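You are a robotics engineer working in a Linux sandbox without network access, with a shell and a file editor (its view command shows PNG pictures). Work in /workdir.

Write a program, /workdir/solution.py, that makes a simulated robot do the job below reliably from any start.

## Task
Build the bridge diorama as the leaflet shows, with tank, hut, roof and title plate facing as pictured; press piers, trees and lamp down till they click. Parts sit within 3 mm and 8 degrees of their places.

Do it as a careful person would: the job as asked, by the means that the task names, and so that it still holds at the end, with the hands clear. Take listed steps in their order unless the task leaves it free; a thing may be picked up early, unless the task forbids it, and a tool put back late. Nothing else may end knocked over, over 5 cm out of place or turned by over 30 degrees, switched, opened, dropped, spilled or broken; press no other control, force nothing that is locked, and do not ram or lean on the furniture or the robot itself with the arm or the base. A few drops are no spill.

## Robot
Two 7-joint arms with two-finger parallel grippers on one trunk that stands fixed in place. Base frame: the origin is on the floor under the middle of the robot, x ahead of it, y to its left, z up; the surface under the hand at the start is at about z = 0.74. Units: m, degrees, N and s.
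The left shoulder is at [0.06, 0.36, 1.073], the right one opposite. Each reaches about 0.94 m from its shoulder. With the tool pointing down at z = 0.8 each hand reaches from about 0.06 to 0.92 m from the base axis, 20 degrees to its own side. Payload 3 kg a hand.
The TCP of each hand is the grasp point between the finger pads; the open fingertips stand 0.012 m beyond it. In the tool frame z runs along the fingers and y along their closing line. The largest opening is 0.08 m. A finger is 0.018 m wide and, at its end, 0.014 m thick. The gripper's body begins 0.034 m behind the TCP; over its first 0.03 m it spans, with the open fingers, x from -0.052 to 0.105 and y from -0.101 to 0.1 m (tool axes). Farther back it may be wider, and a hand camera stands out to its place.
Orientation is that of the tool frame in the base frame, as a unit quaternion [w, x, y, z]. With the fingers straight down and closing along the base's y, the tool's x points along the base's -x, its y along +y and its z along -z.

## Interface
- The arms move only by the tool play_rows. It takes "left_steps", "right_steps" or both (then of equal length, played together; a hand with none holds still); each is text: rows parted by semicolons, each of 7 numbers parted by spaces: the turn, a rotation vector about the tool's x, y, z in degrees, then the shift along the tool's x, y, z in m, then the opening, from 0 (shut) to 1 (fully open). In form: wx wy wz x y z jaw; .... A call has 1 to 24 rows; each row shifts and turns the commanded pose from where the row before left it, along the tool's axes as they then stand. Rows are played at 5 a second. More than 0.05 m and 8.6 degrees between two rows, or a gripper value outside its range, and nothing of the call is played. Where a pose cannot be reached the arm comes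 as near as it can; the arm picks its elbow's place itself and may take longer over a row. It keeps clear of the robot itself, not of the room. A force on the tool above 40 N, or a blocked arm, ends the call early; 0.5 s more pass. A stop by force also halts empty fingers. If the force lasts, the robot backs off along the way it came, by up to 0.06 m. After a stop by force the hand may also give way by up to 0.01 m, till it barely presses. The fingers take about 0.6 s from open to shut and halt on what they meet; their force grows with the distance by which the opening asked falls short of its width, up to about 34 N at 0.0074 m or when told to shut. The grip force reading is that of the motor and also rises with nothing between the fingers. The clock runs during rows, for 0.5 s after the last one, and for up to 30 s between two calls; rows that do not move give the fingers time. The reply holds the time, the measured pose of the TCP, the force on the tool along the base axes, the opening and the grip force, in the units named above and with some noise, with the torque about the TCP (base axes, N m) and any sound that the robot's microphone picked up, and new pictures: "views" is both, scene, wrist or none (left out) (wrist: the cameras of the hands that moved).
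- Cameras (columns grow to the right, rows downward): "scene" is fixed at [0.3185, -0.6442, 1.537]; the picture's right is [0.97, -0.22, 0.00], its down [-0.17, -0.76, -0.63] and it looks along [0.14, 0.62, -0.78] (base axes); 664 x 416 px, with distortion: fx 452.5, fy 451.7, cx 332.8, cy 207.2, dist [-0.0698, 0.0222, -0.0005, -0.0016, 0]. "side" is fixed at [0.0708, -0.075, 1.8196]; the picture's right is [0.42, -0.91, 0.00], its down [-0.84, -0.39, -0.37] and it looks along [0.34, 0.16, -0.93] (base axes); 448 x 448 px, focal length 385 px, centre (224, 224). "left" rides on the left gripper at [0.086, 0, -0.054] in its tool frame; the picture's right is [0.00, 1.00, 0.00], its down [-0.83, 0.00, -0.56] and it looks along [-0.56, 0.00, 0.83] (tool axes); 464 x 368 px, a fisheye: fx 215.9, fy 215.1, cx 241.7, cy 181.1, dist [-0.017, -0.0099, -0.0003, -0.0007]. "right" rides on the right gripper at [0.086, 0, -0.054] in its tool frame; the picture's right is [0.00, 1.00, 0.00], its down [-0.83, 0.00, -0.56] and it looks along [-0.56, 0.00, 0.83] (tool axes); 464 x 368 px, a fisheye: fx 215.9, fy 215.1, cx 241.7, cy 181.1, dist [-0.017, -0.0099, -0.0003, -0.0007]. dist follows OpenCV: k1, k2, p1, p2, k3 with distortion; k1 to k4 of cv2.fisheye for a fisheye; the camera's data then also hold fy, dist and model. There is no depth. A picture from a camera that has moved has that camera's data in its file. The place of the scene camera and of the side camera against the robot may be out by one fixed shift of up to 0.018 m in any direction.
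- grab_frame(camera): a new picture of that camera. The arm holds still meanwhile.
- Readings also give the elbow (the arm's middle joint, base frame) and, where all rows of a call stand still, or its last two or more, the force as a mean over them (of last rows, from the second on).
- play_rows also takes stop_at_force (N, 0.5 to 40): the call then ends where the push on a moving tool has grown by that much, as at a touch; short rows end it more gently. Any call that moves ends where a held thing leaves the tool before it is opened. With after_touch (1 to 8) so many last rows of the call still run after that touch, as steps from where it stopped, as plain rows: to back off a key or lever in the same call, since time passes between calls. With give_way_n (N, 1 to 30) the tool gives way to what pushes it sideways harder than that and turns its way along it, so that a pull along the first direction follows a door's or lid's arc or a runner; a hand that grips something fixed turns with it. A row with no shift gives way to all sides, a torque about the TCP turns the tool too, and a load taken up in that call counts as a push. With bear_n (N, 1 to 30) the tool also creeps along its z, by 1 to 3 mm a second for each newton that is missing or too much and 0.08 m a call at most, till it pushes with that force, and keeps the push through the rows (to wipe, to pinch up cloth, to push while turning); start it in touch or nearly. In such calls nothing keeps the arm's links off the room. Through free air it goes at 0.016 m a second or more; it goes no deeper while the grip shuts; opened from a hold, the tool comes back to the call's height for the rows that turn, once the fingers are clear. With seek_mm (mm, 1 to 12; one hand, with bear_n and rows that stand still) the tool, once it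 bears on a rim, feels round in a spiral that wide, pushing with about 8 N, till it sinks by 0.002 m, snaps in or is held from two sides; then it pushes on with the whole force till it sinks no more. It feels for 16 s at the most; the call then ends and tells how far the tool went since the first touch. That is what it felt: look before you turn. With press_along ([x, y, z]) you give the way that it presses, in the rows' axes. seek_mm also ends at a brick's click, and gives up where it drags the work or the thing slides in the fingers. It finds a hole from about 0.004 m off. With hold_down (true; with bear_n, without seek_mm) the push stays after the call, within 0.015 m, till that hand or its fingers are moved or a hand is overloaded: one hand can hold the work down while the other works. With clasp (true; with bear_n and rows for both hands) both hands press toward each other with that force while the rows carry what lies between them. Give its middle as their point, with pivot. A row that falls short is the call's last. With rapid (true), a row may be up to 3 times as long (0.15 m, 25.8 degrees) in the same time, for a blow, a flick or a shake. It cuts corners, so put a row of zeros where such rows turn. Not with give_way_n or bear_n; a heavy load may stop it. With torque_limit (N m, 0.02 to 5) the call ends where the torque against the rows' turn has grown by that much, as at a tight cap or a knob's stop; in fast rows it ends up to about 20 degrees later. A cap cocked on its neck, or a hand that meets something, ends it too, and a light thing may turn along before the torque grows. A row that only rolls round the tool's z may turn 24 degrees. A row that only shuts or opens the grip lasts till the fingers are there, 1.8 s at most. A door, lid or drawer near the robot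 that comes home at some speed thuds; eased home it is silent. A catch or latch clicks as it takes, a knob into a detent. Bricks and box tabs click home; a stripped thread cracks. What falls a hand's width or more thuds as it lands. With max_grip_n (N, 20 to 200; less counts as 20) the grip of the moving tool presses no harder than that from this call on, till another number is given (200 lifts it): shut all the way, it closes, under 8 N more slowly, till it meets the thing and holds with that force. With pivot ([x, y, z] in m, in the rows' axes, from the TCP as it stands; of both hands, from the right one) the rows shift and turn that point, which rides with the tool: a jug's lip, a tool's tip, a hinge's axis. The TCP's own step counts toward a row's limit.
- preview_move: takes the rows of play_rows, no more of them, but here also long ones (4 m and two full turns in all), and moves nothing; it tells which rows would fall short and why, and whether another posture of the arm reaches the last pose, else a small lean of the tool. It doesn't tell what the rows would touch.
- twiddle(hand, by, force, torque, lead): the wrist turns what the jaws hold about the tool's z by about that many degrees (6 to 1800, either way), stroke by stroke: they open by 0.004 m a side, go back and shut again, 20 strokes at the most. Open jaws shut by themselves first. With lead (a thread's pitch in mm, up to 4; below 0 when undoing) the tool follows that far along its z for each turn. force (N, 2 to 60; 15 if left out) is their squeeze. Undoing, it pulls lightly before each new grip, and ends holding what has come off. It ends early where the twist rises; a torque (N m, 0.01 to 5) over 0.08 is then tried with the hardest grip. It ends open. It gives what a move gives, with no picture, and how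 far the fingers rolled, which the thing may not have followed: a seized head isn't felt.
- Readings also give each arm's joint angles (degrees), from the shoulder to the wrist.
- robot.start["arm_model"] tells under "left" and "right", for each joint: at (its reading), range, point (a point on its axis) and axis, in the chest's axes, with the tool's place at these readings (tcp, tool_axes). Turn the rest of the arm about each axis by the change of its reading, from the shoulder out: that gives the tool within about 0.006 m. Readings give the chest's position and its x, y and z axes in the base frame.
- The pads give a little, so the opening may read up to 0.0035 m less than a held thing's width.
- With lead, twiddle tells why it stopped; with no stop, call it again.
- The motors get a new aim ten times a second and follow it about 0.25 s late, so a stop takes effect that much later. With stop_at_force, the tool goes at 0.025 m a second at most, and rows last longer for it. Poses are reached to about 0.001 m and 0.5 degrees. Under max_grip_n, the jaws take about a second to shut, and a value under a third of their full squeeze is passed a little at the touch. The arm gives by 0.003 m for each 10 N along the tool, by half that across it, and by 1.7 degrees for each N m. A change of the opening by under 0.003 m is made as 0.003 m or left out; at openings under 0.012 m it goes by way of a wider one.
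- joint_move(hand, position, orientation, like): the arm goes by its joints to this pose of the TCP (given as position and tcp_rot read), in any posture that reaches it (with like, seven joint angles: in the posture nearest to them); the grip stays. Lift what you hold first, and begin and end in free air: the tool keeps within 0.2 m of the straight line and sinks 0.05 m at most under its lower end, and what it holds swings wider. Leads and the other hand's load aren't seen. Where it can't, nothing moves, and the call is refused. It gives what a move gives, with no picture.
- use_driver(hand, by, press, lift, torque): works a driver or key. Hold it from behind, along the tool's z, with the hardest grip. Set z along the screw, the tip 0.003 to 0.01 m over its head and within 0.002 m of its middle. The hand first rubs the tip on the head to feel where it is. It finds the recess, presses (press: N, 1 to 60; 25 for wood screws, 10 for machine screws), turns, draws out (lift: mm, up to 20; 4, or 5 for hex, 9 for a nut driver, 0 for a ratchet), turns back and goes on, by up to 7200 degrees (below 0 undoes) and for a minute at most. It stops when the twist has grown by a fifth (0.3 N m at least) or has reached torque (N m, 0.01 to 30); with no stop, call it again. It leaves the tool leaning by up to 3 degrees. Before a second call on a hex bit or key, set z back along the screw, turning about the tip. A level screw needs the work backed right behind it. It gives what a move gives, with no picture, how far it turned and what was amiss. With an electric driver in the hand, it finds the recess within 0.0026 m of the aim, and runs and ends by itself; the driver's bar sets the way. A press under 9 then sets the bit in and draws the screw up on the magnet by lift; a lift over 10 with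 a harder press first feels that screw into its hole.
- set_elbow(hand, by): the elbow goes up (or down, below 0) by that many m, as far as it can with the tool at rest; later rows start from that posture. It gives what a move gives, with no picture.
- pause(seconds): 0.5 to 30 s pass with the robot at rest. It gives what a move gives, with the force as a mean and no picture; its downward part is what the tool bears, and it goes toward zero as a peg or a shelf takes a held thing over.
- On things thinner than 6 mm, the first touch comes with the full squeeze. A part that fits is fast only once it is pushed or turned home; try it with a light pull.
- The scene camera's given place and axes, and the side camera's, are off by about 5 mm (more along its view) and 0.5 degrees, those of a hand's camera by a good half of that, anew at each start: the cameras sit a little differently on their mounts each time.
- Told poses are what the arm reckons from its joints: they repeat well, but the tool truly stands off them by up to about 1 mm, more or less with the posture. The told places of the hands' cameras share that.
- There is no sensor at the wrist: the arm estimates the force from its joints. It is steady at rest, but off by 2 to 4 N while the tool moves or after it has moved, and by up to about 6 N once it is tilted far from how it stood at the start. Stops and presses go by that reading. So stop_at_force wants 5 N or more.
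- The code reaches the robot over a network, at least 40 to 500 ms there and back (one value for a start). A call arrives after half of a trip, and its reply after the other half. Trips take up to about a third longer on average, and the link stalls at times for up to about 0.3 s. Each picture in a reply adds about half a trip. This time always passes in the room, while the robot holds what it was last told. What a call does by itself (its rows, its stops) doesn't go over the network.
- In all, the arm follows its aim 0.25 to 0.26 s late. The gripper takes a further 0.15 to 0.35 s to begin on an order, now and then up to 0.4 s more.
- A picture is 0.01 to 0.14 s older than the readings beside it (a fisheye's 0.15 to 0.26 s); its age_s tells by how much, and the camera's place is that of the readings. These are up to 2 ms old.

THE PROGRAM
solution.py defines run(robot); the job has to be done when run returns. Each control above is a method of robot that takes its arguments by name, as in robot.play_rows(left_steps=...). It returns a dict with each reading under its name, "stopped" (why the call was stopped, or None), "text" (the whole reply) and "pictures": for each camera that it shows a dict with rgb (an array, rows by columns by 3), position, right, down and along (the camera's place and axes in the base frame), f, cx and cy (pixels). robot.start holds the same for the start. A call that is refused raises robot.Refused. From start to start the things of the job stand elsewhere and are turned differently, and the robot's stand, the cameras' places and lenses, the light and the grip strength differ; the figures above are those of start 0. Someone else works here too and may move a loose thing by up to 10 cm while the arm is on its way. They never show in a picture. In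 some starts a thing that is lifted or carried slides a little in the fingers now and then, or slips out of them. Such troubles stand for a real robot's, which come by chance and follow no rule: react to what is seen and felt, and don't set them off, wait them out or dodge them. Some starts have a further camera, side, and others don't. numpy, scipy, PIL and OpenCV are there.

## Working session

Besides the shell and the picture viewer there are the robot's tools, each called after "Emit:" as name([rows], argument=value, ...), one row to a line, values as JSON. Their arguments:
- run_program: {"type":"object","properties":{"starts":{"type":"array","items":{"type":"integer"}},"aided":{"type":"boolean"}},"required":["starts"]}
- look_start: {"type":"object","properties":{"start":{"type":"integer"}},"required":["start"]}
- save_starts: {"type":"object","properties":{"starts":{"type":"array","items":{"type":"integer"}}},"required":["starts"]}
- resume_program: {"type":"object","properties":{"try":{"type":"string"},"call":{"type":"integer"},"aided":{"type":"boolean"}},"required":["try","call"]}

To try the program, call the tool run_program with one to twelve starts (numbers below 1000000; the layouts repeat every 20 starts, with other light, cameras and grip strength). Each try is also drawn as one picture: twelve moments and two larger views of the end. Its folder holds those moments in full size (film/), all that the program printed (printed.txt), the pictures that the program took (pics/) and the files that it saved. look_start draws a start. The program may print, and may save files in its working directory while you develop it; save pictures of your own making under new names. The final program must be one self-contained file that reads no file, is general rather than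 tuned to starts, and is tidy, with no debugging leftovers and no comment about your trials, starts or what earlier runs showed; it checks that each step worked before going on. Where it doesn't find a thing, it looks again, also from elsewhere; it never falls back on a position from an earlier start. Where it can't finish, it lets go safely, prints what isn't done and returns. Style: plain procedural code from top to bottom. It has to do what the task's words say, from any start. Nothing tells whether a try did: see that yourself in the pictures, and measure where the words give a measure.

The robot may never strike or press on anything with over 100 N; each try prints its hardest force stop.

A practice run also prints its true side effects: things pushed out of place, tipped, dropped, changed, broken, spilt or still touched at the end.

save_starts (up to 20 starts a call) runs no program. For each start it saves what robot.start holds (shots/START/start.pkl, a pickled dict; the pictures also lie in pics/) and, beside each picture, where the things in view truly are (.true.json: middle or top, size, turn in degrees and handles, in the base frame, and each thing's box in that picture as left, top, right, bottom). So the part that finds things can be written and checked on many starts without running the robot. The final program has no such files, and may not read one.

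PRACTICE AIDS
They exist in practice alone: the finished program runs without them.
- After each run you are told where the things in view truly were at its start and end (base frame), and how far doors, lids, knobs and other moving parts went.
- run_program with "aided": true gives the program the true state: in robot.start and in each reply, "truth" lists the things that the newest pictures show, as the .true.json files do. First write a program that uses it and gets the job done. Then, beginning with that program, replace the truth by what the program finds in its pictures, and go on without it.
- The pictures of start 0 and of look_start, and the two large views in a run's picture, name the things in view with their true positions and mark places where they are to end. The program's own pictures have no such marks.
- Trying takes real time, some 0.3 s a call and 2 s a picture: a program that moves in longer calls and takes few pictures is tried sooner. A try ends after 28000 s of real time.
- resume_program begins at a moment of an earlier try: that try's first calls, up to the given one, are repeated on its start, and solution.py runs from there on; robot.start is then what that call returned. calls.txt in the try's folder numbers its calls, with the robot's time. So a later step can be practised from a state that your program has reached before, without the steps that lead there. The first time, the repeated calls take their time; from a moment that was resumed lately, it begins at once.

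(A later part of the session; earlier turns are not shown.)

```bash
cd /workdir && cat src/30_camera.py src/32_fit.py
```

```text
# ---------------------------------------------------------------- pictures

def told_camera(picture):
    axes = np.array([picture["right"], picture["down"], picture["along"]]).T
    return frame(picture["position"], Rotation.from_matrix(axes).as_matrix())


def make_view(hand, picture):
    """A hand camera's picture with the tool pose that it was taken from."""
    tool = told_camera(picture) @ inv(arms[hand].told_mount)
    tool[:3, 3] = world.reading[hand + "_position"]
    angles = np.linspace(0, 1.5, 600)
    return Record(hand=hand, tool=tool, gap=world.reading[hand + "_finger_gap"] / MM,
                  rgb=cv2.GaussianBlur(picture["rgb"].astype(np.float32), (0, 0), 0.6), angles=angles,
                  radii=angles * np.polyval([*picture["dist"][::-1], 1], angles ** 2),
                  focal=np.array([picture["f"], picture["fy"]]), centre=np.array([picture["cx"], picture["cy"]]))


def camera(view):
    return view.tool @ arms[view.hand].mount


def to_pixels(view, local):
    """Pixels of points given in the camera's axes."""
    across = np.hypot(local[..., 0], local[..., 1]) + 1e-12
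    radius = np.interp(np.arctan2(across, local[..., 2]), view.angles, view.radii)
    return local[..., :2] * (radius / across)[..., None] * view.focal + view.centre


def project(view, points):
    return to_pixels(view, apply(inv(camera(view)), points))


def rays(view, pixels):
    flat = (pixels - view.centre) / view.focal
    radius = np.linalg.norm(flat, axis=-1, keepdims=True) + 1e-12
    angle = np.interp(radius, view.radii, view.angles)
    return np.concatenate([flat / radius * np.sin(angle), np.cos(angle)], -1) @ camera(view)[:3, :3].T


def on_level(view, directions, height=TABLE):
    """Where rays from the camera meet a level plane."""
    eye = camera(view)[:3, 3]
    return eye + unit(directions) * ((height - eye[2]) / np.minimum(unit(directions)[..., 2:], -0.05))


def usable(view, pixels):
    """Whether pixels lie within the lens's circle and above the gripper's body."""
    u, v = pixels[..., 0], pixels[..., 1]
    return ((np.linalg.norm(pixels - view.centre, axis=-1) < 1.02 * view.focal[0]) & (v > 3)
            & (v < view.centre[1] + 0.56 * view.focal[1]) & (u > 3) & (u < view.rgb.shape[1] - 4))


def sample(image, pixels):
    return cv2.remap(image, pixels.astype(np.float32), None, cv2.INTER_LINEAR)


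def tones(view, rgb):
    """Warmth, greenness and log brightness of colours, the table being plain white."""
    red, green, blue = np.moveaxis(rgb / arms[view.hand].white + 0.03, -1, 0)
    total = red + green + blue
    return (red - blue) / total, (2 * green - red - blue) / total / 1.7, np.log(total / 3)


def likeness(tone, material):
    """How much tones look like a material (an index, or one for each), from 0 to 1."""
    warmth, greenness, brightness, hue_spread, brightness_spread = np.moveaxis(PALETTE[material], -1, 0)
    strength = np.hypot(warmth, greenness) + 1e-6
    hue = np.arctan2(greenness, warmth)
    noise = 0.0035 * np.exp(-0.7 * tone[2]) + hue_spread
    along = (tone[0] * np.cos(hue) + tone[1] * np.sin(hue) - strength) / (noise + 0.14 * strength)
    across = (tone[1] * np.cos(hue) - tone[0] * np.sin(hue)) / (noise + 0.03 * strength)
    misfit = along ** 2 + across ** 2 + ((tone[2] - brightness) / brightness_spread) ** 2
    return 1 / (1 + (misfit / 9) ** 3)


def fingers(view):
    return [Record(kind="finger", pose=view.tool @ turn("z", angle) @ shift(y=view.gap / 2)) for angle in (0, 180)]


def trace(view, pixels, things):
    """Range, material, surface normal and index of the thing (or -1) that each pixel should show."""
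    eye, directions = camera(view)[:3, 3], rays(view, pixels)
    reach = np.linalg.norm(on_level(view, directions, TABLE - 2 * MM) - eye, axis=1)
    material, index = np.zeros(len(pixels), int), np.full(len(pixels), -1)
    normal = np.tile([0.0, 0.0, 1.0], (len(pixels), 1))
    for i, thing in enumerate(things):
        shape = SHAPES[thing.kind]
        off_line = np.linalg.norm(np.cross(directions, apply(thing.pose, shape.middle) - eye), axis=1)
        near = np.flatnonzero(off_line < shape.radius)
        if len(near):
            distance, face = cast(shape, apply(inv(thing.pose), eye), directions[near] @ thing.pose[:3, :3])
            first = (distance < reach[near]) & (face >= 0)
            near, face = near[first], face[first]
            reach[near], index[near] = distance[first], i
            material[near] = shape.materials[face]
            normal[near] = shape.normals[face] @ thing.pose[:3, :3].T
    return reach, material, normal, index

# ---------------------------------------------------------------- fitting models to edges

# How far a fit may be expected to shift (m) and turn (rad) a thing, along and about three axes.
ON_TABLE = np.array([0.02, 0.02, 1e-6, 1e-6, 1e-6, 0.3])
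NEARLY_LEVEL = np.array([0.005, 0.005, 0.001, 0.005, 0.005, 0.03])
IN_FINGERS = np.array([0.002, 0.0006, 0.002, 0.01, 0.06, 0.01])
ANY_WAY = np.array([0.003, 0.003, 0.003, 0.06, 0.06, 0.06])


def scene_for(view, thing):
    """The thing, then the fingers and all else that may hide it or lie behind it."""
    rest = [other_thing for other_thing in world.things if other_thing.name != thing.name]
    return [thing] + fingers(view) + rest


def edge_points(view, thing):
    """Points on the thing's visible edges, their pixels and normals, and the materials on both sides."""
    shape, eye = SHAPES[thing.kind], camera(view)[:3, 3]
    facing = shape.normals @ apply(inv(thing.pose), eye) + shape.offsets > 0
    start, end, left, right = shape.edges.T
    sharp = (shape.normals[left] * shape.normals[right]).sum(1) < 0.65
    shown = (facing[left] != facing[right]) | (facing[left] & sharp)
    start, end = apply(thing.pose, shape.vertices[start[shown]]), apply(thing.pose, shape.vertices[end[shown]])
    spacing = 2 + 25 * shape.radius
    counts = np.round(np.linalg.norm(project(view, start) - project(view, end), axis=1) / spacing).astype(int)
    edge = np.repeat(np.arange(len(counts)), counts)
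    share = (np.arange(len(edge)) - (np.cumsum(counts) - counts)[edge] + 0.5) / counts[edge]
    points = start[edge] + (end - start)[edge] * share[:, None]
    pixels = project(view, points)
    normals = unit(project(view, points + (end - start)[edge] * 1e-3) - pixels)[:, ::-1] * (-1, 1)
    probes = pixels + normals * np.array([0, -0.3, 0.3])[:, None, None]
    reach, material, surface, _ = (np.array(np.split(found, 3)) for found in
                                   trace(view, probes.reshape(-1, 2), scene_for(view, thing)))
    real = ((material[1] != material[2]) | ((surface[1] * surface[2]).sum(1) < 0.65)
            | (np.abs(reach[1] - reach[2]) > 4 * MM))
    keep = real & usable(view, pixels) & (reach[0] > np.linalg.norm(points - eye, axis=1) - 0.3 * MM)
    return points[keep], pixels[keep], normals[keep], material[1:, keep]


def edge_misfit(view, thing, reach):
    """Edge points, how their pixels follow them, how far off the pictured edges lie and how surely."""
    points, pixels, normals, sides = edge_points(view, thing)
    if not len(points):
        return points, points, np.zeros(0), np.zeros(0)
    steps = np.arange(-2 * reach - 4, 2 * reach + 5) / 2
    lines = pixels[:, None] + normals[:, None] * steps[:, None]
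    rgb = 1 + sum(sample(view.rgb, lines + side * normals[:, None, ::-1] * (-1, 1)) for side in (-1, 0, 1)) / 3
    light = (rgb / arms[view.hand].white) ** 1.8
    change = ndimage.gaussian_filter1d(light / light.mean((1, 2), keepdims=True), 1.2, axis=1, order=1)
    contrast = np.sqrt(change.mean(2) ** 2 + 9 * change.var(2))
    tone = tones(view, rgb)
    before, after = likeness(tone, sides[0][:, None]), likeness(tone, sides[1][:, None])
    fitting = (0.2 + before[:, :-8]) * (0.2 + after[:, 8:]) / 1.44
    reverse = (0.2 + after[:, :-8]) * (0.2 + before[:, 8:]) / 1.44
    fitting = fitting * np.minimum(1, 0.2 + fitting / reverse)
    low, middle, high = contrast[:, 3:-5], contrast[:, 4:-4], contrast[:, 5:-3]
    sure = ((middle >= low) & (middle > high)) * np.sqrt(fitting) * middle ** 2 / (middle ** 2 + 0.033 ** 2)
    best = np.arange(len(points)), (sure * np.exp(-(steps[4:-4] / reach) ** 2)).argmax(1)
    offsets = steps[4:-4][best[1]] + ((high - low) / np.maximum(2 * middle - low - high, 1e-9))[best].clip(-1, 1) / 4
    slopes = np.stack([((project(view, points + axis) - pixels) * normals).sum(1) for axis in np.eye(3) * 1e-5], 1)
    return points, slopes / 1e-5, offsets, sure[best] / (1 + (offsets / (0.35 * reach)) ** 2)


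def lever(pivot, points, slopes):
    """How edge pixels follow the shifts and turns of a frame that carries the points."""
    return np.c_[slopes @ pivot[:3, :3], np.cross(points - pivot[:3, 3], slopes) @ pivot[:3, :3]]


def refine(thing, views, freedom=ON_TABLE, axes=np.eye(3), reaches=(6, 6, 4, 3, 2, 2)):
    """Moves a thing's pose onto its pictured edges; returns the share of edges that are then met."""
    moved, met = np.zeros(6), []
    for reach in reaches:
        pivot = frame(apply(thing.pose, SHAPES[thing.kind].middle), axes)
        stiffness, pull, met = np.diag(freedom ** -2.0), -moved / freedom ** 2, []
        for view in views:
            points, slopes, offsets, weights = edge_misfit(view, thing, reach)
            J = lever(pivot, points, slopes)
            stiffness, pull = stiffness + (J.T * weights) @ J, pull + (J.T * weights) @ offsets
            met += list(weights)
        step = np.linalg.solve(stiffness, pull)
        thing.pose, moved = pivot @ twist(step) @ inv(pivot) @ thing.pose, moved + step
    return sum(met) / max(len(met), 20)


def calibrate(base, views):
    """Fits the base's pose together with the places of the cameras on the hands."""
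    freedom = np.r_[ON_TABLE, np.tile(np.repeat([0.004, 0.006], 3), 2)]
    moved = np.zeros(18)
    for reach in (10, 10, 8, 6, 4, 3, 2, 2, 2):
        stiffness, pull = np.diag(freedom ** -2.0), -moved / freedom ** 2
        for view in views:
            points, slopes, offsets, weights = edge_misfit(view, base, reach)
            by_camera = -lever(camera(view), points, slopes)
            J = np.hstack([lever(base.pose, points, slopes)] + [by_camera * (view.hand == hand) for hand in HANDS])
            stiffness, pull = stiffness + (J.T * weights) @ J, pull + (J.T * weights) @ offsets
        step = np.linalg.solve(stiffness, pull)
        base.pose, moved = base.pose @ twist(step[:6]), moved + step
        for hand, change in zip(HANDS, step[6:].reshape(2, 6)):
            arms[hand].mount = arms[hand].mount @ twist(change)
```

```bash
cd /workdir && cat src/34_find.py
```

```text
# ---------------------------------------------------------------- finding things

def level_grid(x0, x1, y0, y1, cell, height=TABLE):
    x, y = np.mgrid[x0:x1:cell, y0:y1:cell]
    return np.stack([x, y, np.full_like(x, height)], -1)


def square_grid(centre, half, cell):
    half = math.ceil(half / cell) * cell
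    return level_grid(centre[0] - half, centre[0] + half + cell / 2, centre[1] - half,
                      centre[1] + half + cell / 2, cell, centre[2])


def covered(view, things, grid, only=None):
    """The cells of a level grid that things cover in a view; with only, their solids of these materials."""
    mask, eye = np.zeros(grid.shape[:2], np.uint8), camera(view)[:3, 3]
    cell = grid[1, 0, 0] - grid[0, 0, 0]
    for thing in things:
        for (material, _), corners in zip(SOLIDS[thing.kind], SHAPES[thing.kind].solids):
            if only is None or material.split()[0] in only:
                cells = (on_level(view, apply(thing.pose, corners) - eye, grid[0, 0, 2]) - grid[0, 0]) / cell
                cv2.fillConvexPoly(mask, cv2.convexHull((16 * cells[:, 1::-1]).astype(np.int32)), 1, shift=4)
    return mask


def grown(mask, cells):
    return cv2.dilate(mask, cv2.getStructuringElement(cv2.MORPH_ELLIPSE, (2 * cells + 1,) * 2))


def evidence(view, materials, grid, known):
    """How much a grid's cells look like any of the materials, and which are seen past the known things."""
    pixels = project(view, grid)
    seen = usable(view, pixels) & (grown(covered(view, known + fingers(view), grid), 1) == 0)
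    tone = tones(view, sample(view.rgb, pixels))
    like = np.max([likeness(tone, MATERIALS.index(name)) for name in materials], axis=0)
    if "table" not in materials:
        like = like * (1 - likeness(tone, 0))
    return (like * seen).astype(np.float32), seen


def overview(views, materials, grid, known):
    """The evidence of several views together; near views count most."""
    total, weights = 0, 1e-3
    for view in views:
        like, seen = evidence(view, materials, grid, known)
        weight = seen * np.linalg.norm(grid - camera(view)[:3, 3], axis=2) ** -4
        total, weights = total + like * weight, weights + weight
    return (total / weights).astype(np.float32), weights > 1e-2


def balance_white(views):
    """Takes the table's colour in each camera as its white."""
    for hand in HANDS:
        grid = level_grid(0.42, 0.7, -0.55, 0.55, 0.01)
        pixels = [(view, project(view, grid)) for view in views if view.hand == hand]
        colours = np.concatenate([sample(view.rgb, at)[usable(view, at)] for view, at in pixels])
        arms[hand].white = np.median(colours[colours.sum(1) > np.median(colours.sum(1))], axis=0)
        for spread in (0.03, 0.015, 0.01):
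            warmth, greenness, brightness = tones(pixels[0][0], colours)
            arms[hand].white = colours[(np.hypot(warmth, greenness) < spread) & (brightness > -0.45)].mean(0)


def measure_table(views):
    """Finds the table's front and back edges and its left end; walls stand behind and to the left."""
    grid = level_grid(0.1, 1.3, -0.75, 1.1, 0.005)
    bare = overview(views, ["table"], grid, [])[0]
    patches = ndimage.label(ndimage.binary_opening(bare > 0.6, iterations=3))[0]
    top = patches == np.bincount(patches[patches > 0]).argmax()
    world.front, world.back = grid[top.sum(1) > 15, 0, 0][[0, -1]]
    world.right, world.left = grid[0, top.sum(0) > 15, 1][[0, -1]]


def resting(kind, attitude, x, y):
    """The pose of a thing that lies on the table in this attitude, with its middle over x, y."""
    shape = SHAPES[kind]
    middle = apply(attitude, shape.middle)
    return frame((x - middle[0], y - middle[1], TABLE - apply(attitude, shape.vertices)[:, 2].min())) @ attitude


def middle_of(thing):
    return apply(thing.pose, SHAPES[thing.kind].middle)


def clearest(views, point, known, count=3):
    """The nearest views that show a point."""
    def shows(view):
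        pixel = project(view, np.array([point]))
        return (usable(view, pixel)[0] and trace(view, pixel, known + fingers(view))[0][0]
                > np.linalg.norm(point - camera(view)[:3, 3]) - 0.02)
    return sorted(filter(shows, views), key=lambda view: np.linalg.norm(camera(view)[:3, 3] - point))[:count]


def match_outline(kind, rests, views, centre, reach, known):
    """Scores and poses at which a kind's outline matches the pictures near a point, best first."""
    radius, materials = SHAPES[kind].radius, LOOKS[kind].split()
    cell, half = max(1.5 * MM, radius / 45), 1.25 * radius + 10 * MM
    patch, whole = square_grid(centre, half, cell), square_grid(centre, half + reach, cell)
    pictures = [evidence(view, materials, whole, known)[0] for view in views]
    found = []
    for rest in rests:
        scan = []
        for yaw in range(0, 360, 6 if radius > 0.06 else 10):
            thing, total = Record(kind=kind, pose=resting(kind, turn("z", yaw) @ rest, *centre[:2])), 0
            for view, picture in zip(views, pictures):
                inside = covered(view, [thing], patch, materials)
                ring = grown(inside, 4) - grown(inside, 1)
                stencil = inside / (inside.sum() + 1) - ring / (ring.sum() + 1)
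                total = total + cv2.matchTemplate(picture, stencil.astype(np.float32), cv2.TM_CCORR) / len(views)
            step = whole[np.unravel_index(total.argmax(), total.shape)] - patch[0, 0]
            scan.append((total.max(), frame(step) @ thing.pose))
        scores = np.array([score for score, _ in scan])
        found += [scan[i] for i in np.flatnonzero(scores == ndimage.maximum_filter1d(scores, 7, mode="wrap"))[:6]]
    return sorted(found, key=lambda entry: -entry[0])


def agreement(thing, views):
    """How well the pixels on and round a thing show the materials that they should, from 0 to 1."""
    shape = SHAPES[thing.kind]
    points = apply(thing.pose, shape.skin[::len(shape.skin) // 700 + 1])
    likes, materials = [], []
    for view in views:
        pixels = project(view, points) + np.random.default_rng(0).normal(0, 3, (len(points), 2))
        _, material, _, index = trace(view, pixels, scene_for(view, thing))
        like = likeness(tones(view, sample(view.rgb, pixels[None])[0]), material)
        own = usable(view, pixels) & (index <= 0)
        likes, materials = np.r_[likes, like[own]], np.r_[materials, material[own]]
    weights = (np.bincount(materials.astype(int), minlength=1) + 10.0)[materials.astype(int)] ** -0.7
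    return (likes * weights).sum() / max(weights.sum(), 2)


def rank(thing, poses, views):
    """Quality and pose of each guess at a thing's pose after fitting it to the views, best first."""
    ranked = []
    for pose in poses:
        guess = Record(name=thing.name, kind=thing.kind, pose=pose)
        ranked.append((math.sqrt(refine(guess, views) * agreement(guess, views)), guess.pose))
    return sorted(ranked, key=lambda entry: -entry[0])


def search(thing, views, around=None, reach=0.15, odd=False):
    """The ranked guesses at a thing's pose, on the whole table or within reach of a point."""
    kind, known = thing.kind, [other_thing for other_thing in world.things if other_thing is not thing]
    rests = USUAL_RESTS.get(kind, [UPRIGHT]) + odd * ODD_RESTS.get(kind, [])
    size, cell = min(SHAPES[kind].radius, 0.1), 3 * MM
    grid = level_grid(world.front, world.back, world.right, world.left, cell, TABLE + min(size / 3, 0.03))
    like = overview(views, ["paper"] if kind == "leaflet" else LOOKS[kind].split(), grid, known)[0]
    bare, seen = overview(views, ["table"], grid, known)
    crowd = cv2.GaussianBlur(seen * (1 - bare), (0, 0), size / cell) * (kind not in FIXTURES)
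    blobs = cv2.GaussianBlur(like, (0, 0), size / cell / 3) / (crowd + 0.05)
    if around is not None:
        blobs[np.linalg.norm((grid - around)[..., :2], axis=2) > reach] = 0
    matches = []
    for _ in range(8):
        centre = grid[np.unravel_index(blobs.argmax(), blobs.shape)]
        near = clearest(views, centre, known)
        if near and blobs.max() > 0.4:
            leeway = 0.15 if kind == "leaflet" else 0.7 * size
            for _ in range(1 + (kind in FIXTURES)):
                found = match_outline(kind, rests, near, centre, leeway, known)
                centre = np.r_[middle_of(Record(kind=kind, pose=found[0][1]))[:2], centre[2]]
                leeway = 0.03
            matches.append((found, near))
        blobs[np.linalg.norm(grid - grid[np.unravel_index(blobs.argmax(), blobs.shape)], axis=2) < size] = 0
    best = max([found[0][0] for found, _ in matches], default=0)
    ranked = [entry for found, near in matches for entry in
              rank(thing, [pose for score, pose in found if score > max(0.7 * best, 0.2)], near)]
    return sorted(ranked, key=lambda entry: -entry[0])


def in_sight(thing, view):
    """The share of a thing that a view would show."""
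    skin = SHAPES[thing.kind].skin
    pixels = project(view, apply(thing.pose, skin[::len(skin) // 80 + 1]))
    return np.mean(usable(view, pixels) & (trace(view, pixels, scene_for(view, thing))[3] <= 0))


def settle_facing(thing, views):
    """Gives a thing that of its look-alike poses which the pixels favour; tells whether they do so clearly."""
    guesses = [Record(name=thing.name, kind=thing.kind, pose=thing.pose @ change)
               for change in [UPRIGHT] + LOOKALIKES.get(thing.kind, [])]
    if len(guesses) == 2:
        for guess in guesses:
            refine(guess, views)
    scores = np.zeros(len(guesses))
    for view in views:
        corners = np.concatenate([project(view, apply(guess.pose, SHAPES[thing.kind].vertices)) for guess in guesses])
        (left, top), (right, bottom) = corners.min(0), corners.max(0)
        pixels = np.mgrid[left:right:1.5, top:bottom:1.5].reshape(2, -1).T
        tone = tones(view, sample(view.rgb, pixels[None])[0])
        scores += [likeness(tone, trace(view, pixels, scene_for(view, guess))[1]) @ usable(view, pixels)
                   for guess in guesses]
    thing.pose = guesses[scores.argmax()].pose
    return (scores > scores.max() - 35).sum() == 1


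def map_clutter(views):
    """Points on whatever else stands on the table, carved out of the space through which bare table shows."""
    cell, layers = 0.01, 15
    grid = level_grid(world.front + 0.02, world.back + 0.05, -0.8, world.left - 0.02, cell)
    carved, strange = np.zeros((*grid.shape[:2], layers), bool), np.zeros(grid.shape[:2])
    for view in views:
        bare, seen = evidence(view, ["table"], grid, world.things)
        strange += seen * (1 - 2 * bare)
        patches = ndimage.label(ndimage.binary_opening(bare > 0.6, np.ones((3, 3))))[0]
        bare = ((patches > 0) & (np.bincount(patches.ravel())[patches] > 60)).astype(np.float32)
        eye = camera(view)[:3, 3]
        for layer in range(layers):
            beyond = on_level(view, grid + (0, 0, layer * cell) - eye) - grid[0, 0]
            carved[..., layer] |= sample(bare, beyond[..., 1::-1] / cell) > 0.6
    footprint = ndimage.binary_opening((strange > 1.2) & ~carved[..., 0], np.ones((2, 2)))
    footprint = footprint | ndimage.binary_closing(footprint, iterations=3)
    solid = ndimage.binary_dilation(footprint[..., None] & (np.cumsum(carved, axis=2) == 0))
    world.clutter = np.argwhere(solid & ~ndimage.binary_erosion(solid)) * cell + grid[0, 0]
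```

```bash
cd /workdir && cat src/40_arm.py src/45_look.py
```

```text
# ---------------------------------------------------------------- arm kinematics and clearance

POSTURE_WEIGHTS = np.array([0.3, 0.1, 1.0, 0.0, 0.5, 0.0, 0.0])
STRETCHED_ELBOW = math.radians(30)
PARKED = np.array([-0.3, -0.55, 0, 2.3, 0, 1.0, 0])
HAND_BALLS = np.array([(0, 0, -260, 60), (0, 0, -200, 60), (0, 0, -140, 60), (0, 0, -78, 56),
                       (0, 68, -72, 48), (0, -68, -72, 48), (0, -70, -140, 35),
                       (93, 0, -66, 24)]) * MM


def forward(hand, q):
    """Tool poses, joint places and joint axes for a batch of postures."""
    arm = arms[hand]
    R, t = np.tile(np.eye(3), (len(q), 1, 1)), np.zeros((len(q), 3))
    joints, axes = np.zeros((2, len(q), 7, 3))
    for i in range(7):
        joints[:, i], axes[:, i] = R @ arm.points[i] + t, R @ arm.axes[i]
        K = np.cross(np.eye(3), arm.axes[i])
        angle = (q[:, i] - arm.zero[i])[:, None, None]
        R = R @ (np.eye(3) + np.sin(angle) * K + (1 - np.cos(angle)) * (K @ K))
        t = joints[:, i] - R @ arm.points[i]
    T = np.tile(np.eye(4), (len(q), 1, 1))
    T[:, :3, :3], T[:, :3, 3] = R, t
    return T @ arm.tool, joints, axes


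def strain(hand, q):
    """How awkward postures are, and the slope of that."""
    low, high = arms[hand].limits
    near = np.maximum(0, q - high + 0.4) - np.maximum(0, low + 0.4 - q)
    return (POSTURE_WEIGHTS * q * q + 12 * near * near).sum(-1), 2 * POSTURE_WEIGHTS * q + 24 * near


def inverse(hand, targets, q, rounds=25, ease=0.0):
    """Postures near q that reach the targets, and their strain (infinite where none does)."""
    low, high = arms[hand].limits
    for k in range(rounds):
        T, joints, axes = forward(hand, q)
        error = np.c_[targets[:, :3, 3] - T[:, :3, 3], 0.3 * rotvec(targets[:, :3, :3] @ T[:, :3, :3].swapaxes(1, 2))]
        Jt = np.concatenate([np.cross(axes, T[:, None, :3, 3] - joints), 0.3 * axes], 2)
        J = Jt.swapaxes(1, 2)
        relief = np.clip(-ease * strain(hand, q)[1], -0.1, 0.1)[..., None] * (k < rounds - 6)
        step = relief + Jt @ np.linalg.solve(J @ Jt + 2e-4 * np.eye(6), error[..., None] - J @ relief)
        q = q + step[..., 0] * 0.4 / np.maximum(0.4, np.abs(step).max(1))
        if ease and k < rounds / 3:
            middle = (low[6] + high[6]) / 2
            q[:, 6] = middle + (q[:, 6] - middle + math.pi) % (2 * math.pi) - math.pi
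            q[:, :6] = np.clip(q[:, :6], low[:6] + 0.06, high[:6] - 0.06)
        else:
            q = np.clip(q, low + 0.06, high - 0.06)
    return q, np.where(np.linalg.norm(error, axis=1) < MM, strain(hand, q)[0], np.inf)


def postures(hand, targets):
    """The easiest posture for each target pose, and its strain."""
    targets = np.repeat(np.array(targets), 3, axis=0)
    offset = targets[:, :3, 3] - arms[hand].points[0]
    seeds = np.tile([[0, 0.3, 0, 2.2, roll, 0.7, 0] for roll in (-1, 0, 1)], (len(targets) // 3, 1))
    seeds[:, 0] = -SIDE[hand] * np.arctan2(offset[:, 1], offset[:, 0])
    q, cost = inverse(hand, targets, seeds, rounds=50, ease=0.08)
    best = cost.reshape(-1, 3).argmin(1) + np.arange(0, len(cost), 3)
    return q[best], cost[best]


def arm_balls(hand, q):
    """Centres and radii of balls round the arm: four up to the elbow, five more, then the hand's."""
    T, joints, axes = forward(hand, q)
    shoulder, bend, elbow, wrist = joints[:, [0, 2, 3, 4]].transpose(1, 0, 2)
    links = [shoulder - (0, 0, 0.27), shoulder - (0, 0, 0.14), shoulder, (shoulder + bend) / 2, elbow,
             (2 * elbow + wrist) / 3, (elbow + 2 * wrist) / 3, wrist + 0.05 * axes[:, 5],
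             wrist - 0.05 * axes[:, 5]]
    riding = HAND_BALLS[:, :3] @ T[:, :3, :3].swapaxes(1, 2) + T[:, None, :3, 3]
    return (np.concatenate([np.stack(links, 1), riding], 1),
            np.r_[0.11, 0.1, 0.11, 0.09, 0.11, 0.1, 0.1, 0.075, 0.075, HAND_BALLS[:, 3]], T)


def other(hand):
    return HANDS[hand == "left"]


def obstacles(without=None):
    """Points on all that stands on the table."""
    return np.concatenate([world.clutter] + [apply(thing.pose, SHAPES[thing.kind].skin) for thing in
                                             world.things if thing is not without and not thing.hand])


def arm_clearance(hand, q, tree, in_transit=False):
    """Least room round an arm, the other being parked, per posture; in transit also round hand and load."""
    centres, radii, T = arm_balls(hand, q)
    own = np.linalg.norm(centres[:, 9:, None] - centres[:, None, :4], axis=3) - radii[9:, None] - radii[:4]
    if in_transit:
        reach = arms[hand].jaw * 0.04 + 0.011
        extra = [(0, reach, -0.006, 0.024), (0, -reach, -0.006, 0.024)]
        load = arms[hand].load
        if load:
            skin = SHAPES[load.kind].skin
            extra += [(*p, 0.006) for p in apply(inv(load.grasp), skin[::len(skin) // 40])]
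        extra = np.array(extra)
        centres = np.concatenate([centres, extra[:, :3] @ T[:, :3, :3].swapaxes(1, 2) + T[:, None, :3, 3]], 1)
        radii = np.r_[radii, extra[:, 3]]
    span = slice(4, None if in_transit else 12)
    room = np.minimum(tree.query(centres[:, span], distance_upper_bound=0.2)[0], centres[:, span, 2] - TABLE)
    walls = (np.array([world.back, world.left]) + 0.01 - centres[:, span, :2]).min(2)
    room = np.minimum(room, walls) - radii[span]
    theirs, their_radii, _ = arm_balls(other(hand), PARKED[None])
    between = np.linalg.norm(centres[:, 4:, None] - theirs, axis=3) - radii[4:, None] - their_radii
    return np.minimum.reduce([room.min(1), between.min((1, 2)) - 0.01, own.min((1, 2)) + 0.02])


# ---------------------------------------------------------------- moving

def tool_pose(hand):
    w, x, y, z = world.reading[hand + "_tcp_rot"]
    return frame(world.reading[hand + "_position"], Rotation.from_quat([x, y, z, w]).as_matrix())


def take_reading(reply):
    world.reading = reply
    for hand in HANDS:
        arms[hand].q = np.radians(reply[hand + "_joint angles"])


def play(hand, rows, **options):
    """Plays rows and follows the commanded pose; returns why the arm stopped early, if it did."""
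    arm = arms[hand]
    for i in range(0, len(rows), 24):
        text = ";".join(" ".join(f"{v:.6f}" for v in (*np.degrees(row[3:]), *row[:3], arm.jaw))
                        for row in rows[i:i + 24])
        take_reading(world.robot.play_rows(**{hand + "_steps": text}, **options))
        world.heard += str(world.reading.get("heard", ""))
        for row in rows[i:i + 24]:
            arm.aim = arm.aim @ twist(row)
        if world.reading["stopped"] or "bear_n" in options:
            arm.aim = tool_pose(hand)
            return world.reading["stopped"]
    return None


def glide(hand, *targets, step=0.03, rest=1, **options):
    """Moves the tool along straight lines through the targets."""
    rows, at = [], arms[hand].aim
    for target in targets:
        way, spin = target[:3, 3] - at[:3, 3], rotvec(inv(at) @ target)
        count = int(max(np.linalg.norm(way) / step, np.linalg.norm(spin) / 0.13)) + 1
        for _ in range(count):
            rows.append(np.r_[at[:3, :3].T @ way, spin] / count)
            at = at @ twist(rows[-1])
    return play(hand, rows + [np.zeros(6)] * rest, **options)


def set_jaws(hand, millimetres):
    arms[hand].jaw = min(1.0, millimetres / 80)
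    play(hand, [np.zeros(6)])


def swing(hand, q, target):
    """One move by the joints; a move that the robot refuses is tried in two halves."""
    arm = arms[hand]
    x, y, z, w = Rotation.from_matrix(target[:3, :3]).as_quat().tolist()
    try:
        take_reading(world.robot.joint_move(hand=hand, position=target[:3, 3].tolist(),
                                            orientation=[w, x, y, z], like=np.degrees(q).tolist()))
    except world.robot.Refused as refusal:
        if np.abs(q - arm.q).max() < 0.4:
            raise Trouble(f"the {hand} arm refuses a move: {refusal}")
        half = (q + arm.q) / 2
        swing(hand, half, forward(hand, half[None])[0][0])
        return swing(hand, q, target)
    world.heard += str(world.reading.get("heard", ""))
    arm.aim = target
    if world.reading["stopped"] or apart(tool_pose(hand), target)[0] > 5:
        arm.aim = tool_pose(hand)
        raise Trouble(f"the {hand} arm was stopped on its way")


def route(hand, goal):
    """Postures that lead the arm to the goal posture with room to spare, or None."""
    start, tree = arms[hand].q, cKDTree(obstacles())
    low, high = arms[hand].limits

    def raised(q, height):
        lifted, cost = inverse(hand, shift(0, 0, height) @ forward(hand, q[None])[0], q[None])
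        leaned = q - np.array([0, 1, 0, 0.3, 0, -0.7, 0]) * height / 450
        return lifted[0] if np.isfinite(cost[0]) else np.clip(leaned, low + 0.06, high - 0.06)

    def free(i, j):
        count = int(np.abs(stops[j] - stops[i]).max() / 0.06) + 3
        growth = np.linspace(0, 0.004 * count, count)
        wanted = np.minimum(0.03, np.minimum(room[i] + growth, room[j] + growth[::-1])) - 0.003
        return (arm_clearance(hand, np.linspace(stops[i], stops[j], count), tree, True) > wanted).all()

    stops = np.array([start, goal])
    room = np.minimum(0.03, arm_clearance(hand, stops, tree, True))
    room -= 0.3 * np.abs(room) + 0.002
    if free(0, 1):
        return [goal]
    stops = np.array([start, goal] + [raised(q, height) for height in (50, 110, 200, 320)
                                      for q in (start, goal, (start + goal) / 2)])
    stops = np.r_[stops, np.clip(stops[8:] + np.random.default_rng(0).normal(0, 0.4, (6, 6, 7)),
                                 low + 0.1, high - 0.1).reshape(-1, 7)]
    room = np.r_[room, [0.03] * (len(stops) - 2)]
    legs = 0.6 + np.linalg.norm((stops[:, None] - stops) * (1, 1, 1, 1, 0.6, 0.6, 0.3), axis=2)
    cramped = 2 + np.flatnonzero(arm_clearance(hand, stops[2:], tree, True) < 0.03)
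    legs[cramped] = legs[:, cramped] = legs[0, 1] = legs[1, 0] = np.inf
    proven = set()
    while True:
        lengths, toward_goal = dijkstra(legs, indices=1, return_predecessors=True)
        if np.isinf(lengths[0]):
            return None
        way = [0]
        while way[-1] != 1:
            way.append(toward_goal[way[-1]])
        for i, j in zip(way, way[1:]):
            if (i, j) not in proven and not free(i, j):
                legs[i, j] = legs[j, i] = np.inf
                break
            proven.add((i, j))
        else:
            return list(stops[way[1:]])


def follow_route(hand, q, target):
    way = route(hand, q)
    if way is None:
        raise Trouble(f"the {hand} arm has no free way")
    for via in way[:-1]:
        swing(hand, via, forward(hand, via[None])[0][0])
    swing(hand, q, target)


def park(hand):
    """Folds an arm up on its own side, out of the other's way."""
    if not arms[hand].parked:
        q = np.r_[PARKED[:6], arms[hand].q[6].clip(-2.5, 1.0)]
        follow_route(hand, q, forward(hand, q[None])[0][0])
        arms[hand].parked = True


def travel(hand, q, target):
    """Takes the tool to a pose in free air, in the posture q."""
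    park(other(hand))
    arms[hand].parked = False
    follow_route(hand, q, target)


def set_up(robot):
    start = robot.start
    world.robot, world.heard, world.things = robot, "", []
    for hand in HANDS:
        model, chest = start["arm_model"][hand], np.array(start["chest position"])
        axes = Rotation.from_matrix(np.array(model["tool_axes"]).T).as_matrix()
        arms[hand] = Record(zero=np.radians(model["at"]), limits=np.radians(model["range"]).T,
                            points=model["point"] + chest, axes=unit(model["axis"]),
                            tool=frame(model["tcp"] + chest, axes), jaw=1.0, load=None, parked=False)
        arms[hand].limits[0, 3] = STRETCHED_ELBOW
    take_reading(start)
    for hand in HANDS:
        arm, picture = arms[hand], start["pictures"][hand]
        arm.aim = tool_pose(hand)
        arm.mount = arm.told_mount = inv(arm.aim) @ told_camera(picture)

# ---------------------------------------------------------------- looking

SWEEP_HEIGHT = 1.06
SWEEP = [(0.42, 0.42, 30), (0.7, 0.42, 10), (0.7, 0.1, 10), (0.42, 0.1, 30)]
SEEN_FROM_AFAR = 0.28
SEEN_FROM_NEAR = 0.38


def snapshot(hand):
    play(hand, [np.zeros(6)])
    view = make_view(hand, world.robot.grab_frame(camera=hand)["pictures"][hand])
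    load = arms[hand].load
    if load:
        load.pose = view.tool @ inv(load.grasp)
    return view


def look_from(hands, poses):
    """A picture from the easiest of these tool poses, or None if none can be reached."""
    tree, choices = cKDTree(obstacles()), []
    for hand in hands if poses else []:
        q, cost = postures(hand, poses)
        cost = cost + 0.5 * np.abs(q - arms[hand].q).max(1) + 1.5 * arms[hand].parked
        free = np.isfinite(cost) & (arm_clearance(hand, q, tree, True) > 0.015)
        choices += [(cost[i], hand, q[i], poses[i]) for i in np.flatnonzero(free)]
    for _, hand, q, pose in sorted(choices, key=lambda choice: choice[0])[:4]:
        if route(hand, q):
            travel(hand, q, pose)
            return snapshot(hand)
    return None


def look_at(point, bearings, slants, distance, hands=HANDS):
    """A picture of a point from one of these bearings and slants, past the leaflet."""
    poses = []
    for bearing, slant, tilt in product(bearings, slants, (26, 40)):
        axes = turn("z", bearing + 180) @ turn("y", tilt - slant) @ DOWN
        toward_eye = apply(turn("z", bearing) @ turn("y", slant), (0, 0, 1))
        line = apply(inv(world.leaflet.pose), point + np.outer(np.linspace(0, distance, 12), toward_eye))
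        if outside(SHAPES["leaflet"], line).min() > 0.01:
            poses.append(frame(point + distance * toward_eye - apply(axes, arms["left"].mount[:3, 3])) @ axes)
    return look_from(hands, poses)


def sweep(offset=0):
    """Pictures of the whole table from above, by both hands."""
    views = [look_from([hand], [frame((x - offset, (y + offset) * SIDE[hand], SWEEP_HEIGHT + extra))
                                @ turn("y", pitch) @ DOWN for extra in (0, 0.05)])
             for hand in HANDS for x, y, pitch in SWEEP]
    return [view for view in views if view]


def find(kind, views, *where):
    """Adds a thing of this kind to the known ones if the views show one that is not known yet."""
    thing = Record(kind=kind, name=len(world.things), hand=None, seat=None, lost=False, sure=kind not in LOOKALIKES)
    ranked = search(thing, views, *where)
    if ranked and ranked[0][0] > SEEN_FROM_AFAR:
        thing.pose = ranked[0][1]
        world.things.append(thing)
        return thing
    return None


def survey():
    """Finds the table, the base, the leaflet and the parts, and calibrates the cameras on the base."""
    world.back, world.left, world.base, world.leaflet = 1.3, 0.64, None, None
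    world.clutter = level_grid(0.55, 1.3, -0.8, 0.8, 0.02, SWEEP_HEIGHT - 0.055).reshape(-1, 3)
    for hand in HANDS:
        glide(hand, frame((0, 0, max(0, SWEEP_HEIGHT - arms[hand].aim[2, 3]))) @ arms[hand].aim)
    views, offsets = [], [0, -0.1, 0.08]
    while offsets and not world.leaflet:
        views += sweep(offsets.pop(0))
        balance_white(views)
        measure_table(views)
        world.base = world.base or find("base", views)
        world.leaflet = world.base and find("leaflet", views, middle_of(world.base), 0.55)
    if not world.leaflet:
        raise Trouble("the base and its leaflet are not to be seen")
    map_clutter(views)
    near = [look_at(middle_of(world.base), (bearing - 20, bearing, bearing + 20), (15, 26, 35), 0.25, [hand])
            for hand in HANDS[::-1] for bearing in (60, 150, 210, 300)]
    near = [view for view in near if view]
    calibrate(world.base, near)
    views += near
    missing = sorted((kind for kind, *_ in STEPS), key=list(LOOKS).index)
    while True:
        missing = [kind for kind in missing if not find(kind, views)]
        if not missing or not offsets:
            break
        views += sweep(offsets.pop(0))
    map_clutter(views)


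def follow_base(view):
    """Fits the base afresh, as the arm sees it from here; what sits on it goes along."""
    base, before = world.base, world.base.pose
    base.pose = on_table(*before[:2, 3], math.degrees(math.atan2(before[1, 0], before[0, 0])))
    if refine(base, [view], NEARLY_LEVEL, reaches=(6, 4, 3, 2, 2)) < 0.2:
        ranked = search(base, [view], middle_of(base))
        base.pose = ranked[0][1] if ranked and ranked[0][0] > SEEN_FROM_AFAR else before
    for part in world.things:
        if part.seat is not None:
            part.pose = base.pose @ part.seat
    if np.max(apart(before, base.pose)) > 8:
        raise Trouble("the base has been moved")


def spot_again(part, views, odd=False):
    """Finds a part on the table at or near its last place; tells whether the views show it."""
    stay = rank(part, [part.pose], views)[0]
    moved = search(part, views, middle_of(part), 0.16, odd)[:1]
    if moved and moved[0][0] > max(stay[0] + 0.05, SEEN_FROM_NEAR):
        part.pose, part.sure = moved[0][1], part.kind not in LOOKALIKES
    elif stay[0] > SEEN_FROM_NEAR:
        part.pose = stay[1]
    else:
        return False
    return True


def check_neighbours(part, view):
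    """Follows the loose parts near by that are no longer where they were."""
    for thing in world.things:
        if (thing is not part and thing.kind not in FIXTURES and thing.seat is None and not thing.lost
                and np.linalg.norm(middle_of(thing) - view.tool[:3, 3]) < 0.22
                and in_sight(thing, view) > 0.8 and agreement(thing, [view]) < 0.4):
            spot_again(thing, [view])


def look_round(part, views, slants, distance):
    """Adds a picture of a part from a side that the views have not had yet."""
    taken = [unit((camera(view)[:3, 3] - middle_of(part))[:2]) for view in views]
    bearings = [bearing for bearing in range(0, 360, 20)
                if all(side @ turn("z", bearing)[:2, 0] < 0.6 for side in taken)]
    view = look_at(middle_of(part), bearings, slants, distance)
    views += [view] if view else []
    return view


def hunt(part):
    """Looks for a part that is not where it was: from all sides, then over the whole table."""
    views = []
    while len(views) < 3 and look_round(part, views, (20, 30), 0.26):
        if len(views) > 1 and spot_again(part, views, odd=True):
            part.lost = False
            return
    ranked = search(part, sweep(), odd=True)
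    if not ranked or ranked[0][0] < SEEN_FROM_AFAR:
        raise Trouble(f"a {part.kind} is not to be seen")
    part.pose, part.lost, part.sure = ranked[0][1], False, part.kind not in LOOKALIKES
```

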